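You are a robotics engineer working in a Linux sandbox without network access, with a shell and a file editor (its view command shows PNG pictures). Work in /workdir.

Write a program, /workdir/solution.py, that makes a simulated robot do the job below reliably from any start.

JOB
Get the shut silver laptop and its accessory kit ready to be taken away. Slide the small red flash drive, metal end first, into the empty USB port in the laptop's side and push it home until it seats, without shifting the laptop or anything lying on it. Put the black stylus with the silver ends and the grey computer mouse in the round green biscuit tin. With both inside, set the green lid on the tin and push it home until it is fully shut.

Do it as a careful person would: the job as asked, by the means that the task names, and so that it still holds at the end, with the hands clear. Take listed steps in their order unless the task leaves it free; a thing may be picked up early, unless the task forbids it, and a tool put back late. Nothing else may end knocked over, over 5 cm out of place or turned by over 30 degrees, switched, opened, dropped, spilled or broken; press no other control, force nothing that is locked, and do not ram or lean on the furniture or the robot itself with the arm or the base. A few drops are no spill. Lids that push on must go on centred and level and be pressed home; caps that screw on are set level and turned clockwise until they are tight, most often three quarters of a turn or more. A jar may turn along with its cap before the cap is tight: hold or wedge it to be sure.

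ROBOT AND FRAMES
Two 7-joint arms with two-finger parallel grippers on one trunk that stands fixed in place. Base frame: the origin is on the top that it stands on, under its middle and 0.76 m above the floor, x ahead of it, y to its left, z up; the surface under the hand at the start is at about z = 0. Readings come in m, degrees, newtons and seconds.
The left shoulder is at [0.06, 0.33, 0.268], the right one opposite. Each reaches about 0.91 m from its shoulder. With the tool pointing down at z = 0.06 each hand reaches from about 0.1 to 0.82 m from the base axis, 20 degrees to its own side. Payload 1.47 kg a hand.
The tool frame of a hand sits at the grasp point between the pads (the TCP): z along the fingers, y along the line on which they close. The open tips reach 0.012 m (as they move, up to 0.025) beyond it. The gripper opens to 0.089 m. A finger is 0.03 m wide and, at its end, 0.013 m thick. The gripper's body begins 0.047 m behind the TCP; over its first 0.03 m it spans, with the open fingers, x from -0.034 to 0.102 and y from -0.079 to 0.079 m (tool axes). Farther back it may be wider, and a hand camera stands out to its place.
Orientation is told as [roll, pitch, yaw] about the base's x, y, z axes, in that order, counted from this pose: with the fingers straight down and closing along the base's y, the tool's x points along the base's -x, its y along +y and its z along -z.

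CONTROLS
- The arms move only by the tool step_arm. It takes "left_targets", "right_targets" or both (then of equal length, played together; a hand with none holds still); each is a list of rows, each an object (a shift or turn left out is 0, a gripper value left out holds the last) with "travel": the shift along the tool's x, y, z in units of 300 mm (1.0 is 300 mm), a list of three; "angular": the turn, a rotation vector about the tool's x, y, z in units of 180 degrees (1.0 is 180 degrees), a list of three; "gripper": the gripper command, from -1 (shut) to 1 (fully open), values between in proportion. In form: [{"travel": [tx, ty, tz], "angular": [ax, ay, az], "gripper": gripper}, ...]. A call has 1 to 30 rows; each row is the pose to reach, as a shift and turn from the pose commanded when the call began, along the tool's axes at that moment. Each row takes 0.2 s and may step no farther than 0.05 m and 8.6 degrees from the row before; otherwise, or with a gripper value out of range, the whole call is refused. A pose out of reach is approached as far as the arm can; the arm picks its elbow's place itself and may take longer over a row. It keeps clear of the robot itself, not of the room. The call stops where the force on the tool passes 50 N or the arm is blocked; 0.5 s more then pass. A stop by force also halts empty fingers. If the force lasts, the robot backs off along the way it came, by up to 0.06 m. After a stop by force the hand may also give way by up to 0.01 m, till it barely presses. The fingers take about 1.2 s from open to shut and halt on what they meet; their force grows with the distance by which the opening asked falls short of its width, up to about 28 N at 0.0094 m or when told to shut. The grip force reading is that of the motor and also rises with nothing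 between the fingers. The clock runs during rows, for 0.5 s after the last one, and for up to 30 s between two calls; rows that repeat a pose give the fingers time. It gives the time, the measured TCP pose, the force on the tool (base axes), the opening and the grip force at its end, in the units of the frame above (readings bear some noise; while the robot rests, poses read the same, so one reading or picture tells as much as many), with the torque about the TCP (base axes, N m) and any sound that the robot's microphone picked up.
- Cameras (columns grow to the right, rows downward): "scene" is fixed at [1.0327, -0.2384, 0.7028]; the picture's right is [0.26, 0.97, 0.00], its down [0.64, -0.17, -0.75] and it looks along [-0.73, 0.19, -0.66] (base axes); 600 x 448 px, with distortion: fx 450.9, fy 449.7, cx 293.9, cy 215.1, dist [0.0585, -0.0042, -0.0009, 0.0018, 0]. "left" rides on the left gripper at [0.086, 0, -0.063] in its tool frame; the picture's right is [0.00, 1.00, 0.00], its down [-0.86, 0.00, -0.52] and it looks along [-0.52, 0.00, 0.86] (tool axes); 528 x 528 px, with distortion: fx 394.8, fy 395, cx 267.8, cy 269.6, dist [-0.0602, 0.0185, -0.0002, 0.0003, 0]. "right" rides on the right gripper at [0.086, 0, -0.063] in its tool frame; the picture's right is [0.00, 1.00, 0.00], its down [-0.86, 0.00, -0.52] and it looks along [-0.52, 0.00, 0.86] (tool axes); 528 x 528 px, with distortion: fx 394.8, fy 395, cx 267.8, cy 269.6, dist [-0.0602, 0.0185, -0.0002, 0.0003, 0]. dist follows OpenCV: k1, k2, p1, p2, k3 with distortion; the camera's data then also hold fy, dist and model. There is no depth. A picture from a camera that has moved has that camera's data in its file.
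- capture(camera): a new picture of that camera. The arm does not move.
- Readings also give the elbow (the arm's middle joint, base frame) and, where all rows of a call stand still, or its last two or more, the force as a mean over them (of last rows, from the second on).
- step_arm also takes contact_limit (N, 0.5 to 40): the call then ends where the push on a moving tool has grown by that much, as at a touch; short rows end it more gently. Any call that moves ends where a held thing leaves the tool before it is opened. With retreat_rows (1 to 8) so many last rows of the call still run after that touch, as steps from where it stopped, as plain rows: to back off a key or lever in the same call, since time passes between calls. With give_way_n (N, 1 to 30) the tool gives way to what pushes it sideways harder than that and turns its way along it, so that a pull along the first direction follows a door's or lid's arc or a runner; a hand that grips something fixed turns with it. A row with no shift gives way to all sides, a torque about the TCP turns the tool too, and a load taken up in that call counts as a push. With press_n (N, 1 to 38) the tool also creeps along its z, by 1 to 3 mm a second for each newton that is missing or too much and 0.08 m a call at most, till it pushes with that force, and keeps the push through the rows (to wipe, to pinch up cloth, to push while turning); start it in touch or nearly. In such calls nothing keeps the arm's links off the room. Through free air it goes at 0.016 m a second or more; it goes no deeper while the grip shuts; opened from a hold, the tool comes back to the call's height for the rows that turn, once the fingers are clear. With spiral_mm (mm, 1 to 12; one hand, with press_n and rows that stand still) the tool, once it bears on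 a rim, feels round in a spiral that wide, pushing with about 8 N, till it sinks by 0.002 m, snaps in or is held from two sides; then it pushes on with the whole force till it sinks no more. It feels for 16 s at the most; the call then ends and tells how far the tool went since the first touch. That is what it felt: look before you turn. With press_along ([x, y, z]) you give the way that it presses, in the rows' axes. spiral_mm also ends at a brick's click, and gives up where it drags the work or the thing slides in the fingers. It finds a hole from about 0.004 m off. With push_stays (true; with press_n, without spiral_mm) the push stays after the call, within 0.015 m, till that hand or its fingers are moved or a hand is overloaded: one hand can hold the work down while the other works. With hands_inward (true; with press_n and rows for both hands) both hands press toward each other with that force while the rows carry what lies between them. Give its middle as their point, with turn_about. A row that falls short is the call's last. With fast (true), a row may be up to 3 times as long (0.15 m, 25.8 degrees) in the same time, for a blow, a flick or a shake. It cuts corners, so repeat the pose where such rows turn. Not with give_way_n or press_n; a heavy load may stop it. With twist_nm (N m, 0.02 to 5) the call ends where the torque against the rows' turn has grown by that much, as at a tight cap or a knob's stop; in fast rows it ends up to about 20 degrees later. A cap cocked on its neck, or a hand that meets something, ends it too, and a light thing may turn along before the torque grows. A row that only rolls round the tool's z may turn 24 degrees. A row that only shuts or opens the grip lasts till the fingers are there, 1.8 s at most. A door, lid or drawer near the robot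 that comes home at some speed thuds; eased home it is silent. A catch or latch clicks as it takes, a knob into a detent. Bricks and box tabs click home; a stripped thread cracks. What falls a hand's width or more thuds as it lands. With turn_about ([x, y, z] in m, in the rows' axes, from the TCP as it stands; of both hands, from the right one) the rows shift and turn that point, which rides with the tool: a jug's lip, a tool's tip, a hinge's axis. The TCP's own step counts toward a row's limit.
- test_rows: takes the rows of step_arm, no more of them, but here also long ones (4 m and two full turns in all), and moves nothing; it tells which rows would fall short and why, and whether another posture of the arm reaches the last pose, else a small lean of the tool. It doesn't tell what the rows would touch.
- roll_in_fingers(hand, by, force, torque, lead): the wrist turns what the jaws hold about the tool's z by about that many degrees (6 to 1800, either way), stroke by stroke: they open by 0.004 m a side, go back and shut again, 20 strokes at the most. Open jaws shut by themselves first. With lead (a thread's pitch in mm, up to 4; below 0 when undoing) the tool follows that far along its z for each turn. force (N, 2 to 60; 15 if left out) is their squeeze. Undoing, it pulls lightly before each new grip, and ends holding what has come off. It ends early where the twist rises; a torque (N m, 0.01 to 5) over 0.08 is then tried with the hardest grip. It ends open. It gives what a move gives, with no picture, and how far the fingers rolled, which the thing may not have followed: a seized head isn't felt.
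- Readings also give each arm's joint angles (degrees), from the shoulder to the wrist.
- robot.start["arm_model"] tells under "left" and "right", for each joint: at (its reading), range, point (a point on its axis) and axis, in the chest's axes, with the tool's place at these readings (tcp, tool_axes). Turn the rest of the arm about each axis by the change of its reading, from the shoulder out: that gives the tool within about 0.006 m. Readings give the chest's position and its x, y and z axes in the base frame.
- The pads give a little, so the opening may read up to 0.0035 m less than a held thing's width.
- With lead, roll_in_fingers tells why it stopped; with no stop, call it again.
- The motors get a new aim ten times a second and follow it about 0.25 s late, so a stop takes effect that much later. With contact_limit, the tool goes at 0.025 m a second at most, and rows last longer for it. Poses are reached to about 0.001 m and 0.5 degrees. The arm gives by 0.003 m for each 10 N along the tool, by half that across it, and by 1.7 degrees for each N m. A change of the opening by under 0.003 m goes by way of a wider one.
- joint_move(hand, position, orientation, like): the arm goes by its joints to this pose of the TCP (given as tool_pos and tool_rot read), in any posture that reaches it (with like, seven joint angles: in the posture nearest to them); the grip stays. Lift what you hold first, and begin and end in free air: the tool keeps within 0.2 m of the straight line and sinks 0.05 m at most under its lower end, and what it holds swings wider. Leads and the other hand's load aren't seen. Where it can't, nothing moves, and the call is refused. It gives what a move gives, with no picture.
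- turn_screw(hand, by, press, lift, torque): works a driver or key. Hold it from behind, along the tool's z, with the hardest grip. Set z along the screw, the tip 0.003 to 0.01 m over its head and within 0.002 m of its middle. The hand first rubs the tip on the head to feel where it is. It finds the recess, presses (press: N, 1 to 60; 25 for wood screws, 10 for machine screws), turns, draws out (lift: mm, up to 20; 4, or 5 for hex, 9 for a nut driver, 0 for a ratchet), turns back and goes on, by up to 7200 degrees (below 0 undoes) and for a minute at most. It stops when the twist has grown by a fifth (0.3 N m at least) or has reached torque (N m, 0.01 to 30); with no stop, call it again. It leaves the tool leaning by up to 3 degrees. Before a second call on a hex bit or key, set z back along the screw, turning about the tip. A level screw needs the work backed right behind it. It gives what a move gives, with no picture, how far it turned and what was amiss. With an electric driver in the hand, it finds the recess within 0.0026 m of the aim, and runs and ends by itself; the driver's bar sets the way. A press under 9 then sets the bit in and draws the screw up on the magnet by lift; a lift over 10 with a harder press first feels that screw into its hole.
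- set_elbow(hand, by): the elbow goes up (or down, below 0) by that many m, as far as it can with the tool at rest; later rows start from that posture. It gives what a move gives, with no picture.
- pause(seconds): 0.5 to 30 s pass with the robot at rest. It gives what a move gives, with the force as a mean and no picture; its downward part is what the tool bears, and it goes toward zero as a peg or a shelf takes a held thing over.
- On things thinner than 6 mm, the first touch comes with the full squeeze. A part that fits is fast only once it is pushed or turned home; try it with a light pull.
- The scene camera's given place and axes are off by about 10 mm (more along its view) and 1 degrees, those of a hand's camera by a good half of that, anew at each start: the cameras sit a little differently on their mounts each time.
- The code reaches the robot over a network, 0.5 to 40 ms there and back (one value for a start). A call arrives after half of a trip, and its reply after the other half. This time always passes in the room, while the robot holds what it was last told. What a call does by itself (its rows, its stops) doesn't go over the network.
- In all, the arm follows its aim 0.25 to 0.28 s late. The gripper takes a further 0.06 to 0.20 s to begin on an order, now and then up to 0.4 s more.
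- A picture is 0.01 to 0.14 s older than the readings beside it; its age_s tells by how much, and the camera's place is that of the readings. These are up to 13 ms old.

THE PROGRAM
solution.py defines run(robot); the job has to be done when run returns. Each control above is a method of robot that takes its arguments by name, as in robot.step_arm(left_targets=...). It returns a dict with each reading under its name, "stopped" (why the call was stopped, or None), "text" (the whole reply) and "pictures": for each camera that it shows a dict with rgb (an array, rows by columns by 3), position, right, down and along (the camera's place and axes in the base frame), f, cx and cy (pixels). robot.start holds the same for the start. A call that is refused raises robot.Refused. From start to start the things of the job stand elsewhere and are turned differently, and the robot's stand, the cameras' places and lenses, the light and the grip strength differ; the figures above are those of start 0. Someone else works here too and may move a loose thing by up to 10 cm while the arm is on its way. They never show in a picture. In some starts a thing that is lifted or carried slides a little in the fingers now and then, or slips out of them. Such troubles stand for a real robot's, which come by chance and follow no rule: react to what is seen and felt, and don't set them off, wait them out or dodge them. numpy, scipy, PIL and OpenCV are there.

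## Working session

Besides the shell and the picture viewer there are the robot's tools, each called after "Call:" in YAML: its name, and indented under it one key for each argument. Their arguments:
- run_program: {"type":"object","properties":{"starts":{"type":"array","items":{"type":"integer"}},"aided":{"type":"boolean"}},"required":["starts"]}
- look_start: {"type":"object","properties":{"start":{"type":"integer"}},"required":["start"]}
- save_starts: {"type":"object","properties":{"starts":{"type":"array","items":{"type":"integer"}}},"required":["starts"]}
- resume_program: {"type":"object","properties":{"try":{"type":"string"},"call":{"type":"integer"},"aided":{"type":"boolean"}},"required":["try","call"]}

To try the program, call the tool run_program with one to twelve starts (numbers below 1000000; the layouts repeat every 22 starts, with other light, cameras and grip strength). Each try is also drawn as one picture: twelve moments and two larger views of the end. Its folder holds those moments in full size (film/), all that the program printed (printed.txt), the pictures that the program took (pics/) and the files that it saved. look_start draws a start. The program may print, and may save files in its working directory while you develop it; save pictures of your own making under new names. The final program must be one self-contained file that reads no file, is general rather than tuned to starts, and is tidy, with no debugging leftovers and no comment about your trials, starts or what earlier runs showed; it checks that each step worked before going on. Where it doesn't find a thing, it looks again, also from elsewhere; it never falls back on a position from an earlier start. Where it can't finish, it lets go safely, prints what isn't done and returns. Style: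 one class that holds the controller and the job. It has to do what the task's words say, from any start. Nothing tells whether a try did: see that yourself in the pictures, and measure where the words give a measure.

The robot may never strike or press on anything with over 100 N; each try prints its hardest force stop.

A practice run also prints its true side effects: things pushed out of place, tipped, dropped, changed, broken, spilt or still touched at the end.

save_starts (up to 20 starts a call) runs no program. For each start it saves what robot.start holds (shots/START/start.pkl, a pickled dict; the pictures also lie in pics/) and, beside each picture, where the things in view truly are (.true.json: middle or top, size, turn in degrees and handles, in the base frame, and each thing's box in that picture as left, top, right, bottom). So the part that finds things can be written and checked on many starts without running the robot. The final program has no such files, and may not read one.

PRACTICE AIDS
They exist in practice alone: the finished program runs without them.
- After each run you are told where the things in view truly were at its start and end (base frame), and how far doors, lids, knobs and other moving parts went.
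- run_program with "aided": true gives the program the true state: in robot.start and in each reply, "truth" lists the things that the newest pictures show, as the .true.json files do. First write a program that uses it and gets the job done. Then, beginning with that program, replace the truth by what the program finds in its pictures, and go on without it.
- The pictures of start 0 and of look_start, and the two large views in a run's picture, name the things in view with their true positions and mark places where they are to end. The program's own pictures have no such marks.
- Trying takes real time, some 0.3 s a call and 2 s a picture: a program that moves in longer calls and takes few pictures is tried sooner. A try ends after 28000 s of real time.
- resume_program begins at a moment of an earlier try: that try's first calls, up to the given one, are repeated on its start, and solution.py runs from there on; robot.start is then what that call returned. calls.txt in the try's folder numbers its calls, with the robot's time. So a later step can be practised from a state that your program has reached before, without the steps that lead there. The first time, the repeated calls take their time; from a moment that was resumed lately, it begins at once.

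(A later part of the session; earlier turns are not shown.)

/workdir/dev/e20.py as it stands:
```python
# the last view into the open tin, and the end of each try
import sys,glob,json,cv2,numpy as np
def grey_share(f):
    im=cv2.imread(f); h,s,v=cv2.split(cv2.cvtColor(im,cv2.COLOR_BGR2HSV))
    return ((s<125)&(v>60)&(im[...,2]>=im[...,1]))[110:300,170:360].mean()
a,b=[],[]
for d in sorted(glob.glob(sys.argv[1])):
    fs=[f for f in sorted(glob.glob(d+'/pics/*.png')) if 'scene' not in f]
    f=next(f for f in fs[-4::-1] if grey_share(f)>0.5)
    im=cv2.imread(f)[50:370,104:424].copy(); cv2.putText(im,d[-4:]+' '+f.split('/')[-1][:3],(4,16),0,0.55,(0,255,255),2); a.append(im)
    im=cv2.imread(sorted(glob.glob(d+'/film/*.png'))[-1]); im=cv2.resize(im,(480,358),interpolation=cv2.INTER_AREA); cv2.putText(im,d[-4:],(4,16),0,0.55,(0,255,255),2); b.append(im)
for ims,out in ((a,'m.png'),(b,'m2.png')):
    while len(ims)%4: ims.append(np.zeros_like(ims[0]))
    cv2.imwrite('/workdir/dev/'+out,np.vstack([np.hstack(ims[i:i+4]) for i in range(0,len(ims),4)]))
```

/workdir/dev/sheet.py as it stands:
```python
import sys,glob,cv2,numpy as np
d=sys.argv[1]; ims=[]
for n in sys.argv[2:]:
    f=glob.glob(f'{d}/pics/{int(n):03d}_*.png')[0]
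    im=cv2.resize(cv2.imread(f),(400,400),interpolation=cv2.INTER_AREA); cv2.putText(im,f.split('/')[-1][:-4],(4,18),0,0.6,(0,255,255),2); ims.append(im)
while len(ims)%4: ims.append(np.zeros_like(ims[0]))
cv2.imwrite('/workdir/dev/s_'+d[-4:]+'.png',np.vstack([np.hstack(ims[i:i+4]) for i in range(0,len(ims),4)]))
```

Call:
run_program:
  starts: [1408,1409,1410,1411,1412,1413,1414,1415,1416,1417,1418]

```text
start 1408: the program ran to its end; ended at 305 s after 189 calls; force stops 0; side effects: none; picture: runs/082_start1408/film.png
truly, at the start (base frame, m): stylus middle [0.601, -0.249, 0.005], turned -160.0 degrees; tin top [0.293, -0.083, 0.004], turned -11.0 degrees; computer mouse middle [0.079, -0.16, 0.019], turned 124.0 degrees; biscuit tin middle [0.293, -0.083, 0.043], turned -11.0 degrees; kitchen scale tare button middle [0.503, 0.035, 0.06], slid to -0.0 (shut 0.0, open 0.002); kitchen scale middle [0.589, 0.09, 0.053], turned -90.0 degrees; laptop lid middle [0.548, 0.05, 0.014], turned to -0.0 degrees (shut 0.0, open 105.0); memory card middle [0.342, -0.415, 0.001], turned -20.0 degrees; flash drive middle [0.486, -0.22, 0.004], turned -90.0 degrees; notebook middle [0.59, 0.09, 0.037], turned 0.0 degrees; laptop middle [0.55, 0.05, 0.007], turned -85.0 degrees; notebook middle [0.59, 0.09, 0.025], turned 0.0 degrees; lid middle [0.28, 0.21, 0.017], turned -90.0 degrees; mug middle [0.48, -0.51, 0.053], turned 115.0 degrees; stylus stand middle [0.575, -0.41, 0.025], turned -90.0 degrees; stylus middle [0.262, -0.51, 0.005], turned -82.0 degrees
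truly, at the end (base frame, m): biscuit tin middle [0.294, -0.084, 0.043], turned -11.0 degrees; memory card middle [0.625, -0.102, 0.009], turned 5.0 degrees; flash drive middle [0.653, -0.118, 0.009], turned 5.0 degrees; kitchen scale tare button middle [0.503, 0.035, 0.06], slid to -0.0 (shut 0.0, open 0.002); folded glasses middle [0.228, 0.77, 0.021], turned -86.0 degrees; kitchen scale middle [0.589, 0.09, 0.053], turned -90.0 degrees; laptop lid middle [0.548, 0.05, 0.014], turned to -0.0 degrees (shut 0.0, open 105.0); notebook middle [0.59, 0.09, 0.037], turned 0.0 degrees; laptop middle [0.55, 0.05, 0.007], turned -85.0 degrees; notebook middle [0.59, 0.09, 0.025], turned 0.0 degrees; pencil middle [0.669, -0.444, 0.089], turned -9.0 degrees; pen middle [0.719, -0.428, 0.075], turned -132.0 degrees; marker pen middle [0.697, -0.433, 0.072], turned 37.0 degrees; lid middle [0.294, -0.084, 0.087], turned -90.0 degrees; power bank middle [0.315, 0.67, 0.012], turned -90.0 degrees; stylus stand middle [0.575, -0.41, 0.025], turned -90.0 degrees
truly, parts that move: kitchen scale tare button slides from 0 (shut) to 2 (open) mm: -0 at the start, -0 to -0 on the way, -0 at the end; laptop lid turns from 0 (shut) to 105 (open) degrees: -0 at the start, -0 to -0 on the way, -0 at the end
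The drive is plugged in, and the tin is shut with the stylus and the mouse inside.

start 1409: the program ran to its end; ended at 325 s after 191 calls; force stops 0; side effects: none; picture: runs/082_start1409/film.png
truly, at the start (base frame, m): stylus middle [0.42, -0.522, 0.005], turned -180.0 degrees; tin top [0.191, -0.124, 0.004], turned -168.0 degrees; computer mouse middle [0.165, -0.528, 0.019], turned -109.0 degrees; biscuit tin middle [0.191, -0.124, 0.043], turned -168.0 degrees; charging cord middle [0.373, 0.434, 0.002]; memory card middle [0.342, -0.515, 0.001], turned -20.0 degrees; mug middle [0.48, -0.61, 0.053], turned 115.0 degrees; charging plug middle [0.45, 0.376, 0.004], turned 180.0 degrees; power bank middle [0.315, 0.57, 0.012], turned -90.0 degrees; flash drive middle [0.486, -0.32, 0.004], turned -90.0 degrees; stylus stand middle [0.575, -0.51, 0.025], turned -90.0 degrees; pencil middle [0.669, -0.544, 0.089], turned -9.0 degrees; stylus middle [0.262, -0.61, 0.005], turned -82.0 degrees; coaster middle [0.487, -0.626, 0.003], turned -90.0 degrees; pen middle [0.683, -0.572, 0.075], turned 49.0 degrees; marker pen middle [0.697, -0.533, 0.072], turned 37.0 degrees
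truly, at the end (base frame, m): biscuit tin middle [0.191, -0.125, 0.043], turned -168.0 degrees; memory card middle [0.625, -0.202, 0.009], turned 5.0 degrees; flash drive middle [0.654, -0.218, 0.009], turned 5.0 degrees; kitchen scale tare button middle [0.503, -0.065, 0.06], slid to -0.0 (shut 0.0, open 0.002); kitchen scale middle [0.589, -0.01, 0.053], turned -90.0 degrees; laptop lid middle [0.548, -0.05, 0.014], turned to -0.0 degrees (shut 0.0, open 105.0); notebook middle [0.59, -0.01, 0.037], turned 0.0 degrees; folded glasses middle [0.228, 0.67, 0.021], turned -86.0 degrees; laptop middle [0.55, -0.05, 0.007], turned -85.0 degrees; notebook middle [0.59, -0.01, 0.025], turned 0.0 degrees; stylus stand middle [0.575, -0.51, 0.025], turned -90.0 degrees; pen pot middle [0.7, -0.55, 0.049], turned -70.0 degrees; power bank middle [0.315, 0.57, 0.012], turned -90.0 degrees
truly, parts that move: kitchen scale tare button slides from 0 (shut) to 2 (open) mm: -0 at the start, -0 to -0 on the way, -0 at the end; laptop lid turns from 0 (shut) to 105 (open) degrees: -0 at the start, -0 to -0 on the way, -0 at the end
The drive is plugged in, and the tin is shut with the stylus and the mouse inside.

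start 1410: the program ran to its end; ended at 345 s after 219 calls; force stops 0; side effects: none; picture: runs/082_start1410/film.png
truly, at the start (base frame, m): stylus middle [0.438, -0.164, 0.005], turned 97.0 degrees; tin top [0.281, 0.082, 0.004], turned -87.0 degrees; computer mouse middle [0.087, -0.175, 0.019], turned 151.0 degrees; biscuit tin middle [0.281, 0.082, 0.043], turned -87.0 degrees; kitchen scale tare button middle [0.503, 0.235, 0.06], slid to -0.0 (shut 0.0, open 0.002); kitchen scale middle [0.589, 0.29, 0.053], turned -90.0 degrees; laptop lid middle [0.548, 0.25, 0.014], turned to -0.0 degrees (shut 0.0, open 105.0); notebook middle [0.59, 0.29, 0.037], turned 0.0 degrees; laptop middle [0.55, 0.25, 0.007], turned -85.0 degrees; notebook middle [0.59, 0.29, 0.025], turned 0.0 degrees; flash drive middle [0.486, -0.02, 0.004], turned -90.0 degrees; memory card middle [0.342, -0.215, 0.001], turned -20.0 degrees; mug middle [0.48, -0.31, 0.053], turned 115.0 degrees; memory card middle [0.625, 0.098, 0.009], turned 5.0 degrees; lid middle [0.28, 0.41, 0.017], turned -90.0 degrees; stylus stand middle [0.575, -0.21, 0.025], turned -90.0 degrees
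truly, at the end (base frame, m): biscuit tin middle [0.281, 0.082, 0.043], turned -87.0 degrees; memory card middle [0.625, 0.098, 0.009], turned 5.0 degrees; flash drive middle [0.654, 0.082, 0.009], turned 5.0 degrees; kitchen scale tare button middle [0.503, 0.235, 0.06], slid to -0.0 (shut 0.0, open 0.002); kitchen scale middle [0.589, 0.29, 0.053], turned -90.0 degrees; notebook middle [0.59, 0.29, 0.037], turned 0.0 degrees; laptop lid middle [0.548, 0.25, 0.014], turned to -0.0 degrees (shut 0.0, open 105.0); laptop middle [0.55, 0.25, 0.007], turned -85.0 degrees; notebook middle [0.59, 0.29, 0.025], turned 0.0 degrees; lid middle [0.281, 0.082, 0.088], turned -91.0 degrees; pencil middle [0.669, -0.244, 0.089], turned -9.0 degrees; marker pen middle [0.697, -0.233, 0.072], turned 37.0 degrees; stylus stand middle [0.575, -0.21, 0.025], turned -90.0 degrees; pen middle [0.683, -0.272, 0.075], turned 49.0 degrees; pen pot middle [0.7, -0.25, 0.049], turned -70.0 degrees
truly, parts that move: kitchen scale tare button slides from 0 (shut) to 2 (open) mm: -0 at the start, -0 to -0 on the way, -0 at the end; laptop lid turns from 0 (shut) to 105 (open) degrees: -0 at the start, -0 to -0 on the way, -0 at the end; kitchen timer dial turns from 0 (shut) to 355 (open) degrees: 0 at the start, 0 to 0 on the way, 0 at the end
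The drive is plugged in, and the tin is shut with the stylus and the mouse inside.

start 1411: the program ran to its end; ended at 383 s after 254 calls; force stops 0; side effects: none; picture: runs/082_start1411/film.png
truly, at the start (base frame, m): stylus middle [0.544, 0.03, 0.005], turned 7.0 degrees; tin top [0.238, -0.015, 0.004], turned -93.0 degrees; computer mouse middle [0.154, -0.195, 0.019], turned 127.0 degrees; biscuit tin middle [0.238, -0.015, 0.043], turned -93.0 degrees; kitchen scale tare button middle [0.503, 0.235, 0.06], slid to -0.0 (shut 0.0, open 0.002); memory card middle [0.342, -0.215, 0.001], turned -20.0 degrees; flash drive middle [0.486, -0.02, 0.004], turned -90.0 degrees; mug middle [0.48, -0.31, 0.053], turned 115.0 degrees; kitchen scale middle [0.589, 0.29, 0.053], turned -90.0 degrees; laptop lid middle [0.548, 0.25, 0.014], turned to -0.0 degrees (shut 0.0, open 105.0); stylus stand middle [0.575, -0.21, 0.025], turned -90.0 degrees; lid middle [0.28, 0.41, 0.017], turned -90.0 degrees; stylus middle [0.262, -0.31, 0.005], turned -82.0 degrees; notebook middle [0.59, 0.29, 0.037], turned 0.0 degrees; pencil middle [0.669, -0.244, 0.089], turned -9.0 degrees; laptop middle [0.55, 0.25, 0.007], turned -85.0 degrees
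truly, at the end (base frame, m): biscuit tin middle [0.238, -0.016, 0.043], turned -93.0 degrees; memory card middle [0.625, 0.098, 0.009], turned 5.0 degrees; flash drive middle [0.654, 0.082, 0.009], turned 5.0 degrees; kitchen scale tare button middle [0.503, 0.235, 0.06], slid to -0.0 (shut 0.0, open 0.002); kitchen scale middle [0.589, 0.29, 0.053], turned -90.0 degrees; notebook middle [0.59, 0.29, 0.037], turned 0.0 degrees; laptop lid middle [0.548, 0.25, 0.014], turned to -0.0 degrees (shut 0.0, open 105.0); laptop middle [0.55, 0.25, 0.007], turned -85.0 degrees; notebook middle [0.59, 0.29, 0.025], turned 0.0 degrees; pencil middle [0.669, -0.244, 0.089], turned -9.0 degrees; pen middle [0.719, -0.228, 0.075], turned -132.0 degrees; marker pen middle [0.697, -0.233, 0.072], turned 37.0 degrees; stylus stand middle [0.575, -0.21, 0.025], turned -90.0 degrees; pencil middle [0.732, -0.255, 0.089], turned 170.0 degrees; pen middle [0.683, -0.272, 0.075], turned 49.0 degrees; pen pot middle [0.7, -0.25, 0.049], turned -70.0 degrees
truly, parts that move: kitchen scale tare button slides from 0 (shut) to 2 (open) mm: -0 at the start, -0 to -0 on the way, -0 at the end; laptop lid turns from 0 (shut) to 105 (open) degrees: -0 at the start, -0 to -0 on the way, -0 at the end; kitchen timer dial turns from 0 (shut) to 355 (open) degrees: 0 at the start, 0 to 0 on the way, 0 at the end
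The drive is plugged in, and the tin is shut with the stylus and the mouse inside.

start 1412: the program ran to its end; ended at 391 s after 222 calls; force stops 0; side effects: none; picture: runs/082_start1412/film.png
truly, at the start (base frame, m): stylus middle [0.343, 0.005, 0.005], turned -88.0 degrees; tin top [0.208, -0.008, 0.004], turned 83.0 degrees; computer mouse middle [0.455, -0.281, 0.019], turned -98.0 degrees; biscuit tin middle [0.208, -0.008, 0.043], turned 83.0 degrees; kitchen scale tare button middle [0.503, 0.135, 0.06], slid to -0.0 (shut 0.0, open 0.002); kitchen scale middle [0.589, 0.19, 0.053], turned -90.0 degrees; laptop lid middle [0.548, 0.15, 0.014], turned to -0.0 degrees (shut 0.0, open 105.0); notebook middle [0.59, 0.19, 0.037], turned 0.0 degrees; notebook middle [0.59, 0.19, 0.025], turned 0.0 degrees; laptop middle [0.55, 0.15, 0.007], turned -85.0 degrees; flash drive middle [0.486, -0.12, 0.004], turned -90.0 degrees; memory card middle [0.342, -0.315, 0.001], turned -20.0 degrees; lid middle [0.28, 0.31, 0.017], turned -90.0 degrees; mug middle [0.48, -0.41, 0.053], turned 115.0 degrees; stylus stand middle [0.575, -0.31, 0.025], turned -90.0 degrees; pencil middle [0.669, -0.344, 0.089], turned -9.0 degrees
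truly, at the end (base frame, m): biscuit tin middle [0.208, -0.008, 0.043], turned 83.0 degrees; flash drive middle [0.653, -0.018, 0.009], turned 5.0 degrees; memory card middle [0.625, -0.002, 0.009], turned 5.0 degrees; kitchen scale tare button middle [0.503, 0.135, 0.06], slid to -0.0 (shut 0.0, open 0.002); kitchen scale middle [0.589, 0.19, 0.053], turned -90.0 degrees; folded glasses middle [0.228, 0.87, 0.021], turned -86.0 degrees; laptop lid middle [0.548, 0.15, 0.014], turned to -0.0 degrees (shut 0.0, open 105.0); notebook middle [0.59, 0.19, 0.037], turned 0.0 degrees; laptop middle [0.55, 0.15, 0.007], turned -85.0 degrees; pencil middle [0.669, -0.344, 0.089], turned -9.0 degrees; notebook middle [0.59, 0.19, 0.025], turned 0.0 degrees; power bank middle [0.315, 0.77, 0.012], turned -90.0 degrees; stylus stand middle [0.575, -0.31, 0.025], turned -90.0 degrees; pen pot middle [0.7, -0.35, 0.049], turned -70.0 degrees; charging cord middle [0.373, 0.634, 0.002]
truly, parts that move: kitchen scale tare button slides from 0 (shut) to 2 (open) mm: -0 at the start, -0 to -0 on the way, -0 at the end; laptop lid turns from 0 (shut) to 105 (open) degrees: -0 at the start, -0 to -0 on the way, -0 at the end; kitchen timer dial turns from 0 (shut) to 355 (open) degrees: 0 at the start, 0 to 0 on the way, 0 at the end
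The drive is plugged in, and the tin is shut with the stylus and the mouse inside.

start 1413: the program ran to its end; ended at 348 s after 217 calls; force stops 0; side effects: none; picture: runs/082_start1413/film.png
truly, at the start (base frame, m): stylus middle [0.162, -0.213, 0.005], turned -109.0 degrees; tin top [0.298, 0.012, 0.004], turned 174.0 degrees; computer mouse middle [0.373, -0.189, 0.019], turned -67.0 degrees; biscuit tin middle [0.298, 0.012, 0.043], turned 174.0 degrees; kitchen scale tare button middle [0.503, 0.135, 0.06], slid to -0.0 (shut 0.0, open 0.002); kitchen scale middle [0.589, 0.19, 0.053], turned -90.0 degrees; laptop lid middle [0.548, 0.15, 0.014], turned to -0.0 degrees (shut 0.0, open 105.0); notebook middle [0.59, 0.19, 0.037], turned 0.0 degrees; laptop middle [0.55, 0.15, 0.007], turned -85.0 degrees; flash drive middle [0.486, -0.12, 0.004], turned -90.0 degrees; notebook middle [0.59, 0.19, 0.025], turned 0.0 degrees; memory card middle [0.342, -0.315, 0.001], turned -20.0 degrees; lid middle [0.28, 0.31, 0.017], turned -90.0 degrees; memory card middle [0.625, -0.002, 0.009], turned 5.0 degrees; mug middle [0.48, -0.41, 0.053], turned 115.0 degrees; stylus stand middle [0.575, -0.31, 0.025], turned -90.0 degrees
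truly, at the end (base frame, m): biscuit tin middle [0.297, 0.013, 0.043], turned 174.0 degrees; memory card middle [0.625, -0.002, 0.009], turned 5.0 degrees; flash drive middle [0.654, -0.018, 0.009], turned 5.0 degrees; kitchen scale tare button middle [0.503, 0.135, 0.06], slid to -0.0 (shut 0.0, open 0.002); kitchen scale middle [0.589, 0.19, 0.053], turned -90.0 degrees; laptop lid middle [0.548, 0.15, 0.014], turned to -0.0 degrees (shut 0.0, open 105.0); notebook middle [0.59, 0.19, 0.037], turned 0.0 degrees; laptop middle [0.55, 0.15, 0.007], turned -85.0 degrees; notebook middle [0.59, 0.19, 0.025], turned 0.0 degrees; pencil middle [0.669, -0.344, 0.089], turned -9.0 degrees; marker pen middle [0.697, -0.333, 0.072], turned 37.0 degrees; power bank middle [0.315, 0.77, 0.012], turned -90.0 degrees; lid middle [0.297, 0.013, 0.087], turned -90.0 degrees; stylus stand middle [0.575, -0.31, 0.025], turned -90.0 degrees; pen middle [0.683, -0.372, 0.075], turned 49.0 degrees; pen pot middle [0.7, -0.349, 0.049], turned -70.0 degrees
truly, parts that move: kitchen scale tare button slides from 0 (shut) to 2 (open) mm: -0 at the start, -0 to -0 on the way, -0 at the end; laptop lid turns from 0 (shut) to 105 (open) degrees: -0 at the start, -0 to -0 on the way, -0 at the end; kitchen timer dial turns from 0 (shut) to 355 (open) degrees: 0 at the start, 0 to 0 on the way, 0 at the end
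The drive is plugged in, and the tin is shut with the stylus and the mouse inside.

start 1414: the program ran to its end; ended at 312 s after 199 calls; force stops 0; side effects: none; picture: runs/082_start1414/film.png
truly, at the start (base frame, m): stylus middle [0.576, -0.01, 0.005], turned -29.0 degrees; tin top [0.278, 0.163, 0.004], turned -90.0 degrees; computer mouse middle [0.169, -0.222, 0.019], turned -21.0 degrees; biscuit tin middle [0.278, 0.163, 0.043], turned -90.0 degrees; kitchen scale tare button middle [0.503, 0.335, 0.06], slid to -0.0 (shut 0.0, open 0.002); flash drive middle [0.486, 0.08, 0.004], turned -90.0 degrees; pencil middle [0.669, -0.144, 0.089], turned -9.0 degrees; stylus stand middle [0.575, -0.11, 0.025], turned -90.0 degrees; mug middle [0.48, -0.21, 0.053], turned 115.0 degrees; memory card middle [0.342, -0.115, 0.001], turned -20.0 degrees; pen middle [0.683, -0.172, 0.075], turned 49.0 degrees; marker pen middle [0.697, -0.133, 0.072], turned 37.0 degrees; pen middle [0.719, -0.128, 0.075], turned -132.0 degrees; kitchen scale middle [0.589, 0.39, 0.053], turned -90.0 degrees; pencil middle [0.732, -0.155, 0.089], turned 170.0 degrees; laptop lid middle [0.548, 0.35, 0.014], turned to -0.0 degrees (shut 0.0, open 105.0)
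truly, at the end (base frame, m): biscuit tin middle [0.278, 0.163, 0.043], turned -90.0 degrees; memory card middle [0.625, 0.198, 0.009], turned 5.0 degrees; flash drive middle [0.654, 0.182, 0.009], turned 5.0 degrees; kitchen scale tare button middle [0.503, 0.335, 0.06], slid to -0.0 (shut 0.0, open 0.002); kitchen scale middle [0.589, 0.39, 0.053], turned -90.0 degrees; notebook middle [0.59, 0.39, 0.037], turned 0.0 degrees; laptop lid middle [0.548, 0.35, 0.014], turned to -0.0 degrees (shut 0.0, open 105.0); laptop middle [0.55, 0.35, 0.007], turned -85.0 degrees; notebook middle [0.59, 0.39, 0.025], turned 0.0 degrees; pencil middle [0.669, -0.144, 0.089], turned -9.0 degrees; lid middle [0.278, 0.163, 0.087], turned -90.0 degrees; pen middle [0.719, -0.128, 0.075], turned -132.0 degrees; marker pen middle [0.697, -0.133, 0.072], turned 37.0 degrees; stylus stand middle [0.575, -0.11, 0.025], turned -90.0 degrees; pen pot middle [0.7, -0.15, 0.049], turned -70.0 degrees
truly, parts that move: kitchen scale tare button slides from 0 (shut) to 2 (open) mm: -0 at the start, -0 to -0 on the way, -0 at the end; laptop lid turns from 0 (shut) to 105 (open) degrees: -0 at the start, -0 to -0 on the way, -0 at the end; kitchen timer dial turns from 0 (shut) to 355 (open) degrees: 0 at the start, 0 to 0 on the way, 0 at the end
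The drive is plugged in, and the tin is shut with the stylus and the mouse inside.

start 1415: the program ran to its end; ended at 415 s after 258 calls; force stops 0; side effects: none; picture: runs/082_start1415/film.png
truly, at the start (base frame, m): stylus middle [0.523, -0.151, 0.005], turned -39.0 degrees; tin top [0.24, 0.078, 0.004], turned 101.0 degrees; computer mouse middle [0.032, -0.205, 0.019], turned 70.0 degrees; biscuit tin middle [0.24, 0.078, 0.043], turned 101.0 degrees; kitchen scale tare button middle [0.453, 0.185, 0.06], slid to -0.0 (shut 0.0, open 0.002); kitchen scale middle [0.539, 0.24, 0.053], turned -90.0 degrees; notebook middle [0.54, 0.24, 0.037], turned 0.0 degrees; laptop lid middle [0.498, 0.2, 0.014], turned to -0.0 degrees (shut 0.0, open 105.0); notebook middle [0.54, 0.24, 0.025], turned 0.0 degrees; laptop middle [0.5, 0.2, 0.007], turned -85.0 degrees; flash drive middle [0.436, -0.07, 0.004], turned -90.0 degrees; memory card middle [0.575, 0.048, 0.009], turned 5.0 degrees; lid middle [0.23, 0.36, 0.017], turned -90.0 degrees; memory card middle [0.292, -0.265, 0.001], turned -20.0 degrees; pencil middle [0.619, -0.294, 0.089], turned -9.0 degrees; stylus stand middle [0.525, -0.26, 0.025], turned -90.0 degrees
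truly, at the end (base frame, m): biscuit tin middle [0.24, 0.078, 0.043], turned 101.0 degrees; memory card middle [0.573, 0.049, 0.009], turned 5.0 degrees; flash drive middle [0.602, 0.032, 0.009], turned 5.0 degrees; kitchen scale tare button middle [0.452, 0.186, 0.06], slid to -0.0 (shut 0.0, open 0.002); kitchen scale middle [0.538, 0.24, 0.053], turned -90.0 degrees; notebook middle [0.539, 0.24, 0.037], turned 0.0 degrees; laptop lid middle [0.498, 0.2, 0.014], turned to -0.0 degrees (shut 0.0, open 105.0); laptop middle [0.499, 0.2, 0.007], turned -85.0 degrees; notebook middle [0.539, 0.24, 0.025], turned 0.0 degrees; lid middle [0.24, 0.078, 0.088], turned -90.0 degrees; pencil middle [0.619, -0.294, 0.089], turned -9.0 degrees; pen middle [0.669, -0.278, 0.075], turned -132.0 degrees; marker pen middle [0.647, -0.283, 0.072], turned 37.0 degrees; stylus stand middle [0.525, -0.26, 0.025], turned -90.0 degrees; pencil middle [0.682, -0.305, 0.089], turned 170.0 degrees; pen middle [0.633, -0.322, 0.075], turned 49.0 degrees
truly, parts that move: kitchen scale tare button slides from 0 (shut) to 2 (open) mm: -0 at the start, -0 to -0 on the way, -0 at the end; laptop lid turns from 0 (shut) to 105 (open) degrees: -0 at the start, -0 to -0 on the way, -0 at the end; kitchen timer dial turns from 0 (shut) to 355 (open) degrees: 0 at the start, 0 to 0 on the way, 0 at the end
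The drive is plugged in, and the tin is shut with the stylus and the mouse inside.

start 1416: the program ran to its end; ended at 360 s after 227 calls; force stops 0; side effects: none; picture: runs/082_start1416/film.png
truly, at the start (base frame, m): stylus middle [0.64, -0.207, 0.005], turned 19.0 degrees; tin top [0.212, 0.019, 0.004], turned 166.0 degrees; computer mouse middle [0.198, -0.255, 0.019], turned -29.0 degrees; biscuit tin middle [0.212, 0.019, 0.043], turned 166.0 degrees; kitchen scale tare button middle [0.503, 0.085, 0.06], slid to -0.0 (shut 0.0, open 0.002); flash drive middle [0.486, -0.17, 0.004], turned -90.0 degrees; memory card middle [0.342, -0.365, 0.001], turned -20.0 degrees; mug middle [0.48, -0.46, 0.053], turned 115.0 degrees; kitchen scale middle [0.589, 0.14, 0.053], turned -90.0 degrees; stylus stand middle [0.575, -0.36, 0.025], turned -90.0 degrees; lid middle [0.28, 0.26, 0.017], turned -90.0 degrees; laptop lid middle [0.548, 0.1, 0.014], turned to -0.0 degrees (shut 0.0, open 105.0); notebook middle [0.59, 0.14, 0.037], turned 0.0 degrees; laptop middle [0.55, 0.1, 0.007], turned -85.0 degrees; notebook middle [0.59, 0.14, 0.025], turned 0.0 degrees; pencil middle [0.669, -0.394, 0.089], turned -9.0 degrees
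truly, at the end (base frame, m): biscuit tin middle [0.213, 0.017, 0.043], turned 166.0 degrees; memory card middle [0.625, -0.052, 0.009], turned 5.0 degrees; flash drive middle [0.654, -0.068, 0.009], turned 5.0 degrees; kitchen scale tare button middle [0.503, 0.085, 0.06], slid to -0.0 (shut 0.0, open 0.002); kitchen scale middle [0.589, 0.14, 0.053], turned -90.0 degrees; laptop lid middle [0.548, 0.1, 0.014], turned to -0.0 degrees (shut 0.0, open 105.0); notebook middle [0.59, 0.14, 0.037], turned 0.0 degrees; laptop middle [0.55, 0.1, 0.007], turned -85.0 degrees; notebook middle [0.59, 0.14, 0.025], turned 0.0 degrees; pencil middle [0.669, -0.394, 0.089], turned -9.0 degrees; pen middle [0.719, -0.378, 0.075], turned -132.0 degrees; marker pen middle [0.697, -0.383, 0.072], turned 37.0 degrees; stylus stand middle [0.575, -0.36, 0.025], turned -90.0 degrees; pencil middle [0.732, -0.405, 0.089], turned 170.0 degrees; pen middle [0.683, -0.422, 0.075], turned 49.0 degrees; pen pot middle [0.7, -0.4, 0.049], turned -70.0 degrees
truly, parts that move: kitchen scale tare button slides from 0 (shut) to 2 (open) mm: -0 at the start, -0 to -0 on the way, -0 at the end; laptop lid turns from 0 (shut) to 105 (open) degrees: -0 at the start, -0 to -0 on the way, -0 at the end; kitchen timer dial turns from 0 (shut) to 355 (open) degrees: 0 at the start, 0 to 0 on the way, 0 at the end
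The drive is plugged in, and the tin is shut with the stylus and the mouse inside.

start 1417: the program ran to its end; ended at 405 s after 263 calls; force stops 0; side effects: none; picture: runs/082_start1417/film.png
truly, at the start (base frame, m): stylus middle [0.576, -0.193, 0.005], turned -48.0 degrees; tin top [0.204, 0.061, 0.004], turned -114.0 degrees; computer mouse middle [0.073, -0.194, 0.019], turned 179.0 degrees; biscuit tin middle [0.204, 0.061, 0.043], turned -114.0 degrees; kitchen scale tare button middle [0.453, 0.135, 0.06], slid to -0.0 (shut 0.0, open 0.002); kitchen scale middle [0.539, 0.19, 0.053], turned -90.0 degrees; notebook middle [0.54, 0.19, 0.037], turned 0.0 degrees; laptop lid middle [0.498, 0.15, 0.014], turned to -0.0 degrees (shut 0.0, open 105.0); notebook middle [0.54, 0.19, 0.025], turned 0.0 degrees; laptop middle [0.5, 0.15, 0.007], turned -85.0 degrees; flash drive middle [0.436, -0.12, 0.004], turned -90.0 degrees; pencil middle [0.619, -0.344, 0.089], turned -9.0 degrees; stylus stand middle [0.525, -0.31, 0.025], turned -90.0 degrees; memory card middle [0.575, -0.002, 0.009], turned 5.0 degrees; lid middle [0.23, 0.31, 0.017], turned -90.0 degrees; mug middle [0.43, -0.41, 0.053], turned 115.0 degrees
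truly, at the end (base frame, m): biscuit tin middle [0.204, 0.061, 0.043], turned -113.0 degrees; flash drive middle [0.604, -0.018, 0.009], turned 5.0 degrees; memory card middle [0.575, -0.002, 0.009], turned 5.0 degrees; kitchen scale tare button middle [0.453, 0.135, 0.06], slid to -0.0 (shut 0.0, open 0.002); folded glasses middle [0.178, 0.87, 0.021], turned -86.0 degrees; kitchen scale middle [0.539, 0.19, 0.053], turned -90.0 degrees; laptop lid middle [0.498, 0.15, 0.014], turned to -0.0 degrees (shut 0.0, open 105.0); notebook middle [0.54, 0.19, 0.037], turned 0.0 degrees; laptop middle [0.5, 0.15, 0.007], turned -85.0 degrees; pencil middle [0.619, -0.344, 0.089], turned -9.0 degrees; notebook middle [0.54, 0.19, 0.025], turned 0.0 degrees; pen middle [0.669, -0.328, 0.075], turned -132.0 degrees; marker pen middle [0.647, -0.333, 0.072], turned 37.0 degrees; pencil middle [0.682, -0.355, 0.089], turned 170.0 degrees; stylus stand middle [0.525, -0.31, 0.025], turned -90.0 degrees; pen middle [0.633, -0.372, 0.075], turned 49.0 degrees
truly, parts that move: kitchen scale tare button slides from 0 (shut) to 2 (open) mm: -0 at the start, -0 to -0 on the way, -0 at the end; laptop lid turns from 0 (shut) to 105 (open) degrees: -0 at the start, -0 to -0 on the way, -0 at the end; kitchen timer dial turns from 0 (shut) to 355 (open) degrees: 0 at the start, 0 to 0 on the way, 0 at the end
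The drive is plugged in, and the tin is shut with the stylus and the mouse inside.

start 1418: the program ran to its end; ended at 357 s after 222 calls; force stops 0; side effects: none; picture: runs/082_start1418/film.png
truly, at the start (base frame, m): stylus middle [0.399, -0.213, 0.005], turned -11.0 degrees; tin top [0.18, -0.001, 0.004], turned -87.0 degrees; computer mouse middle [0.072, -0.189, 0.019], turned 112.0 degrees; biscuit tin middle [0.18, -0.001, 0.043], turned -87.0 degrees; kitchen scale tare button middle [0.503, 0.135, 0.06], slid to -0.0 (shut 0.0, open 0.002); memory card middle [0.342, -0.315, 0.001], turned -20.0 degrees; kitchen scale middle [0.589, 0.19, 0.053], turned -90.0 degrees; mug middle [0.48, -0.41, 0.053], turned 115.0 degrees; laptop lid middle [0.548, 0.15, 0.014], turned to -0.0 degrees (shut 0.0, open 105.0); lid middle [0.28, 0.31, 0.017], turned -90.0 degrees; notebook middle [0.59, 0.19, 0.037], turned 0.0 degrees; flash drive middle [0.486, -0.12, 0.004], turned -90.0 degrees; laptop middle [0.55, 0.15, 0.007], turned -85.0 degrees; notebook middle [0.59, 0.19, 0.025], turned 0.0 degrees; stylus stand middle [0.575, -0.31, 0.025], turned -90.0 degrees; pencil middle [0.669, -0.344, 0.089], turned -9.0 degrees
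truly, at the end (base frame, m): biscuit tin middle [0.181, -0.003, 0.043], turned -86.0 degrees; flash drive middle [0.654, -0.018, 0.009], turned 5.0 degrees; memory card middle [0.625, -0.002, 0.009], turned 5.0 degrees; kitchen scale tare button middle [0.503, 0.135, 0.06], slid to -0.0 (shut 0.0, open 0.002); kitchen scale middle [0.589, 0.19, 0.053], turned -90.0 degrees; folded glasses middle [0.228, 0.87, 0.021], turned -86.0 degrees; laptop lid middle [0.548, 0.15, 0.014], turned to -0.0 degrees (shut 0.0, open 105.0); notebook middle [0.59, 0.19, 0.037], turned 0.0 degrees; laptop middle [0.55, 0.15, 0.007], turned -85.0 degrees; notebook middle [0.59, 0.19, 0.025], turned 0.0 degrees; pencil middle [0.669, -0.344, 0.089], turned -9.0 degrees; marker pen middle [0.697, -0.333, 0.072], turned 37.0 degrees; power bank middle [0.315, 0.77, 0.012], turned -90.0 degrees; stylus stand middle [0.575, -0.31, 0.025], turned -90.0 degrees; pen middle [0.683, -0.372, 0.075], turned 49.0 degrees; pen pot middle [0.7, -0.35, 0.049], turned -70.0 degrees
truly, parts that move: kitchen scale tare button slides from 0 (shut) to 2 (open) mm: -0 at the start, -0 to -0 on the way, -0 at the end; laptop lid turns from 0 (shut) to 105 (open) degrees: -0 at the start, -0 to -0 on the way, -0 at the end; kitchen timer dial turns from 0 (shut) to 355 (open) degrees: 0 at the start, 0 to 0 on the way, 0 at the end
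The drive is plugged in, and the tin is shut with the stylus and the mouse inside.
```

```bash
cd /workdir; python3 dev/e20.py 'runs/082_*'; for d in runs/082_*; do echo $d $(ls $d/pics/*.png | wc -l); done; cat dev/e21.py; python3 dev/e21.py runs/082_start1415
```

```text
runs/082_start1408 38
runs/082_start1409 38
runs/082_start1410 43
runs/082_start1411 55
runs/082_start1412 44
runs/082_start1413 43
runs/082_start1414 38
runs/082_start1415 48
runs/082_start1416 43
runs/082_start1417 55
runs/082_start1418 43
import sys,glob,json
for d in sys.argv[1:]:
    fs=[f for f in sorted(glob.glob(d+'/pics/*.json')) if not f.split('/')[-1].startswith('000')][14:]
    out=[]
    for f in fs:
        p=json.load(open(f))['position']; n=f.split('/')[-1]
        out.append(f"{n[:3]}{n[4]}({p[0]*100:.0f},{p[1]*100:.0f},{p[2]*100:.0f})")
    print(d[-4:],' '.join(out))
1415 059r(53,-11,15) 066l(43,-7,39) 074l(33,-7,21) 079l(33,-7,9) 083l(33,-7,9) 090l(62,-10,9) 099r(61,-1,39) 108l(61,-10,21) 113l(61,-10,9) 116l(61,-10,9) 122l(62,-10,10) 134r(62,-1,39) 143l(62,-9,21) 147l(62,-10,9) 151l(62,-10,9) 156l(61,-10,9) 168r(53,-15,39) 176r(57,-19,23) 180r(57,-19,11) 187r(32,7,24) 197r(23,8,39) 205l(3,-21,39) 211l(3,-21,39) 221r(6,-22,24) 225r(6,-22,12) 238r(26,16,25) 249r(23,8,39) 257l(23,36,39) 265l(33,36,19) 288r(24,8,39) 293l(61,2,39)
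```

View /workdir/dev/m.png

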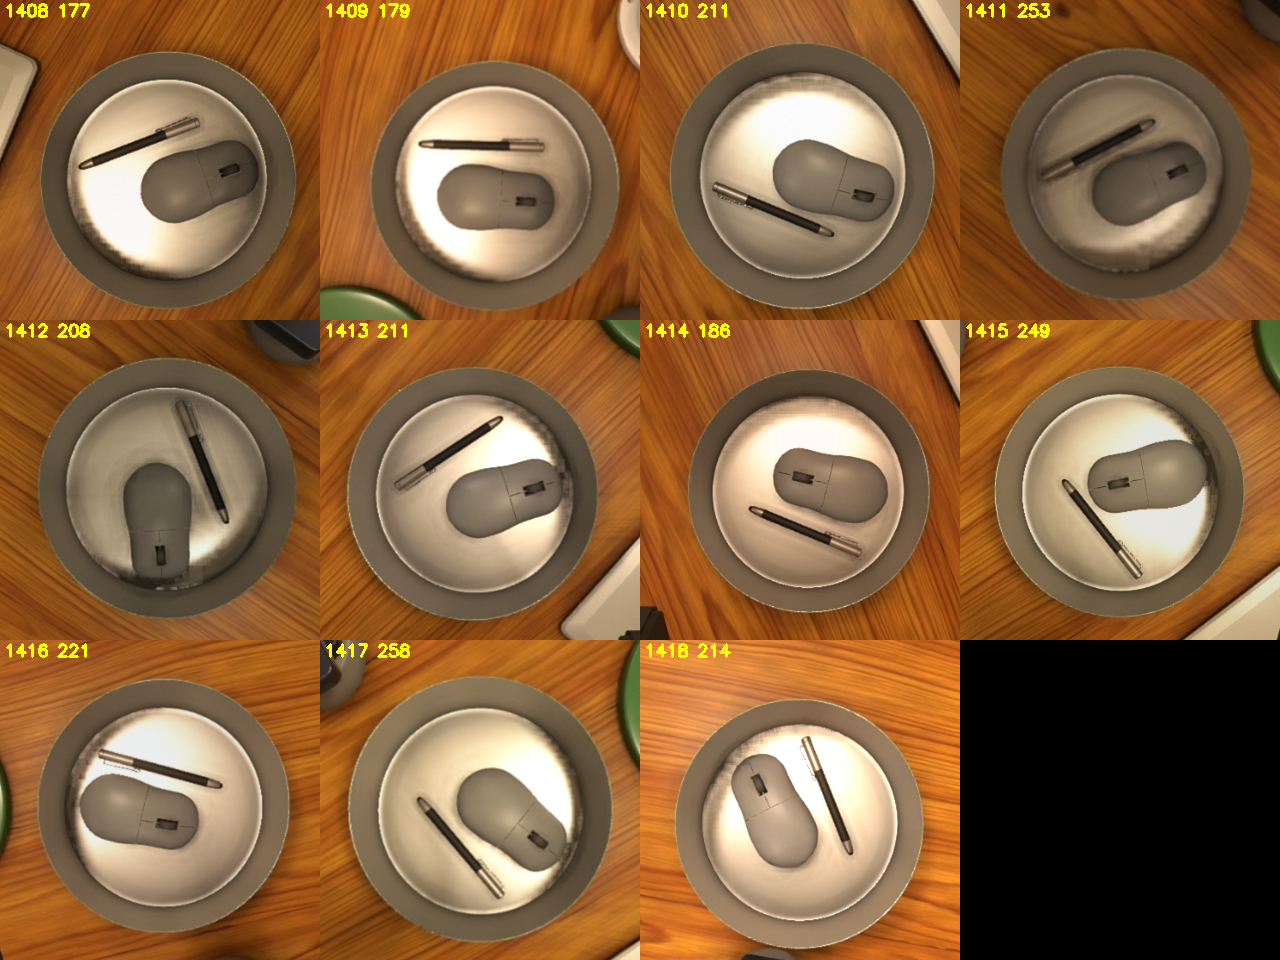

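View /workdir/dev/m2.png

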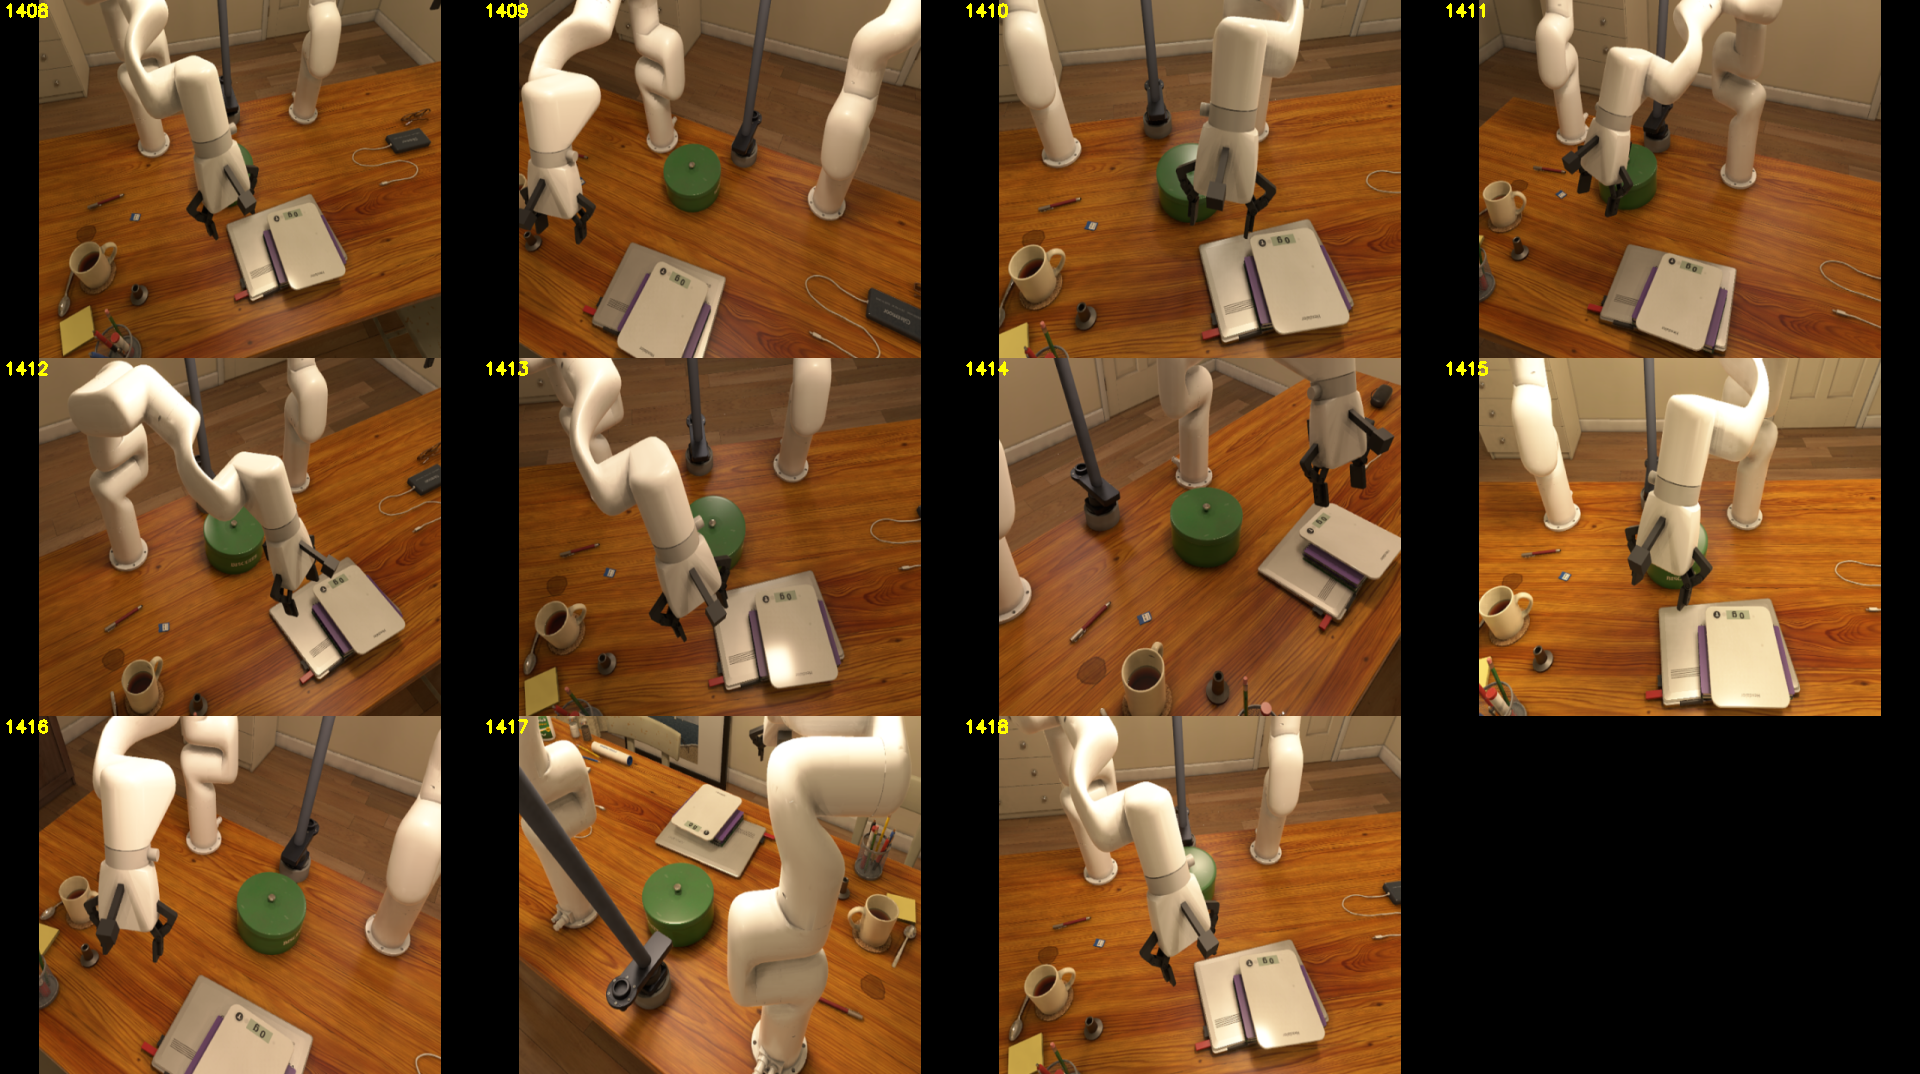

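```bash
cd /workdir; ls runs/082_start1415; sed -n 66,142p runs/082_start1415/calls.txt | tr '\n' ';'; echo; python3 dev/sheet.py runs/082_start1415 90 113 116 122 134 147 151 156
```

```text
calls.txt
film
film.png
pics
printed.txt
solution.py
66 109.3 s capture;67 111.1 s step_arm;68 112.1 s pause;69 112.2 s capture;70 112.2 s test_rows;71 116.5 s step_arm;72 122.0 s step_arm;73 123.8 s step_arm;74 124.8 s pause;75 124.8 s capture;76 126.6 s step_arm;77 128.1 s step_arm;78 130.4 s step_arm;79 133.5 s joint_move;80 137.1 s joint_move;81 138.1 s pause;82 138.1 s capture;83 141.9 s joint_move;84 143.7 s step_arm;85 143.7 s test_rows;86 146.6 s joint_move;87 146.7 s test_rows;88 148.2 s step_arm;89 149.2 s pause;90 149.2 s capture;91 154.4 s step_arm;92 156.4 s step_arm;93 157.4 s pause;94 157.4 s capture;95 159.3 s step_arm;96 160.3 s pause;97 160.3 s capture;98 160.3 s test_rows;99 161.3 s step_arm;100 162.4 s step_arm;101 163.4 s pause;102 163.4 s capture;103 165.0 s step_arm;104 182.3 s step_arm;105 183.6 s step_arm;106 184.7 s step_arm;107 186.6 s step_arm;108 189.1 s step_arm;109 192.1 s joint_move;110 194.9 s joint_move;111 195.9 s pause;112 195.9 s capture;113 199.0 s joint_move;114 200.3 s step_arm;115 200.3 s test_rows;116 203.2 s joint_move;117 203.2 s test_rows;118 204.9 s step_arm;119 205.9 s pause;120 205.9 s capture;121 211.1 s step_arm;122 212.7 s step_arm;123 213.7 s pause;124 213.7 s capture;125 215.6 s step_arm;126 216.6 s pause;127 216.6 s capture;128 216.6 s test_rows;129 217.5 s step_arm;130 219.0 s step_arm;131 220.0 s pause;132 220.1 s capture;133 221.6 s step_arm;134 222.3 s step_arm;135 224.7 s step_arm;136 226.2 s step_arm;137 228.3 s step_arm;138 230.1 s joint_move;139 233.2 s joint_move;140 236.0 s joint_move;141 237.0 s pause;142 237.0 s capture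;
```

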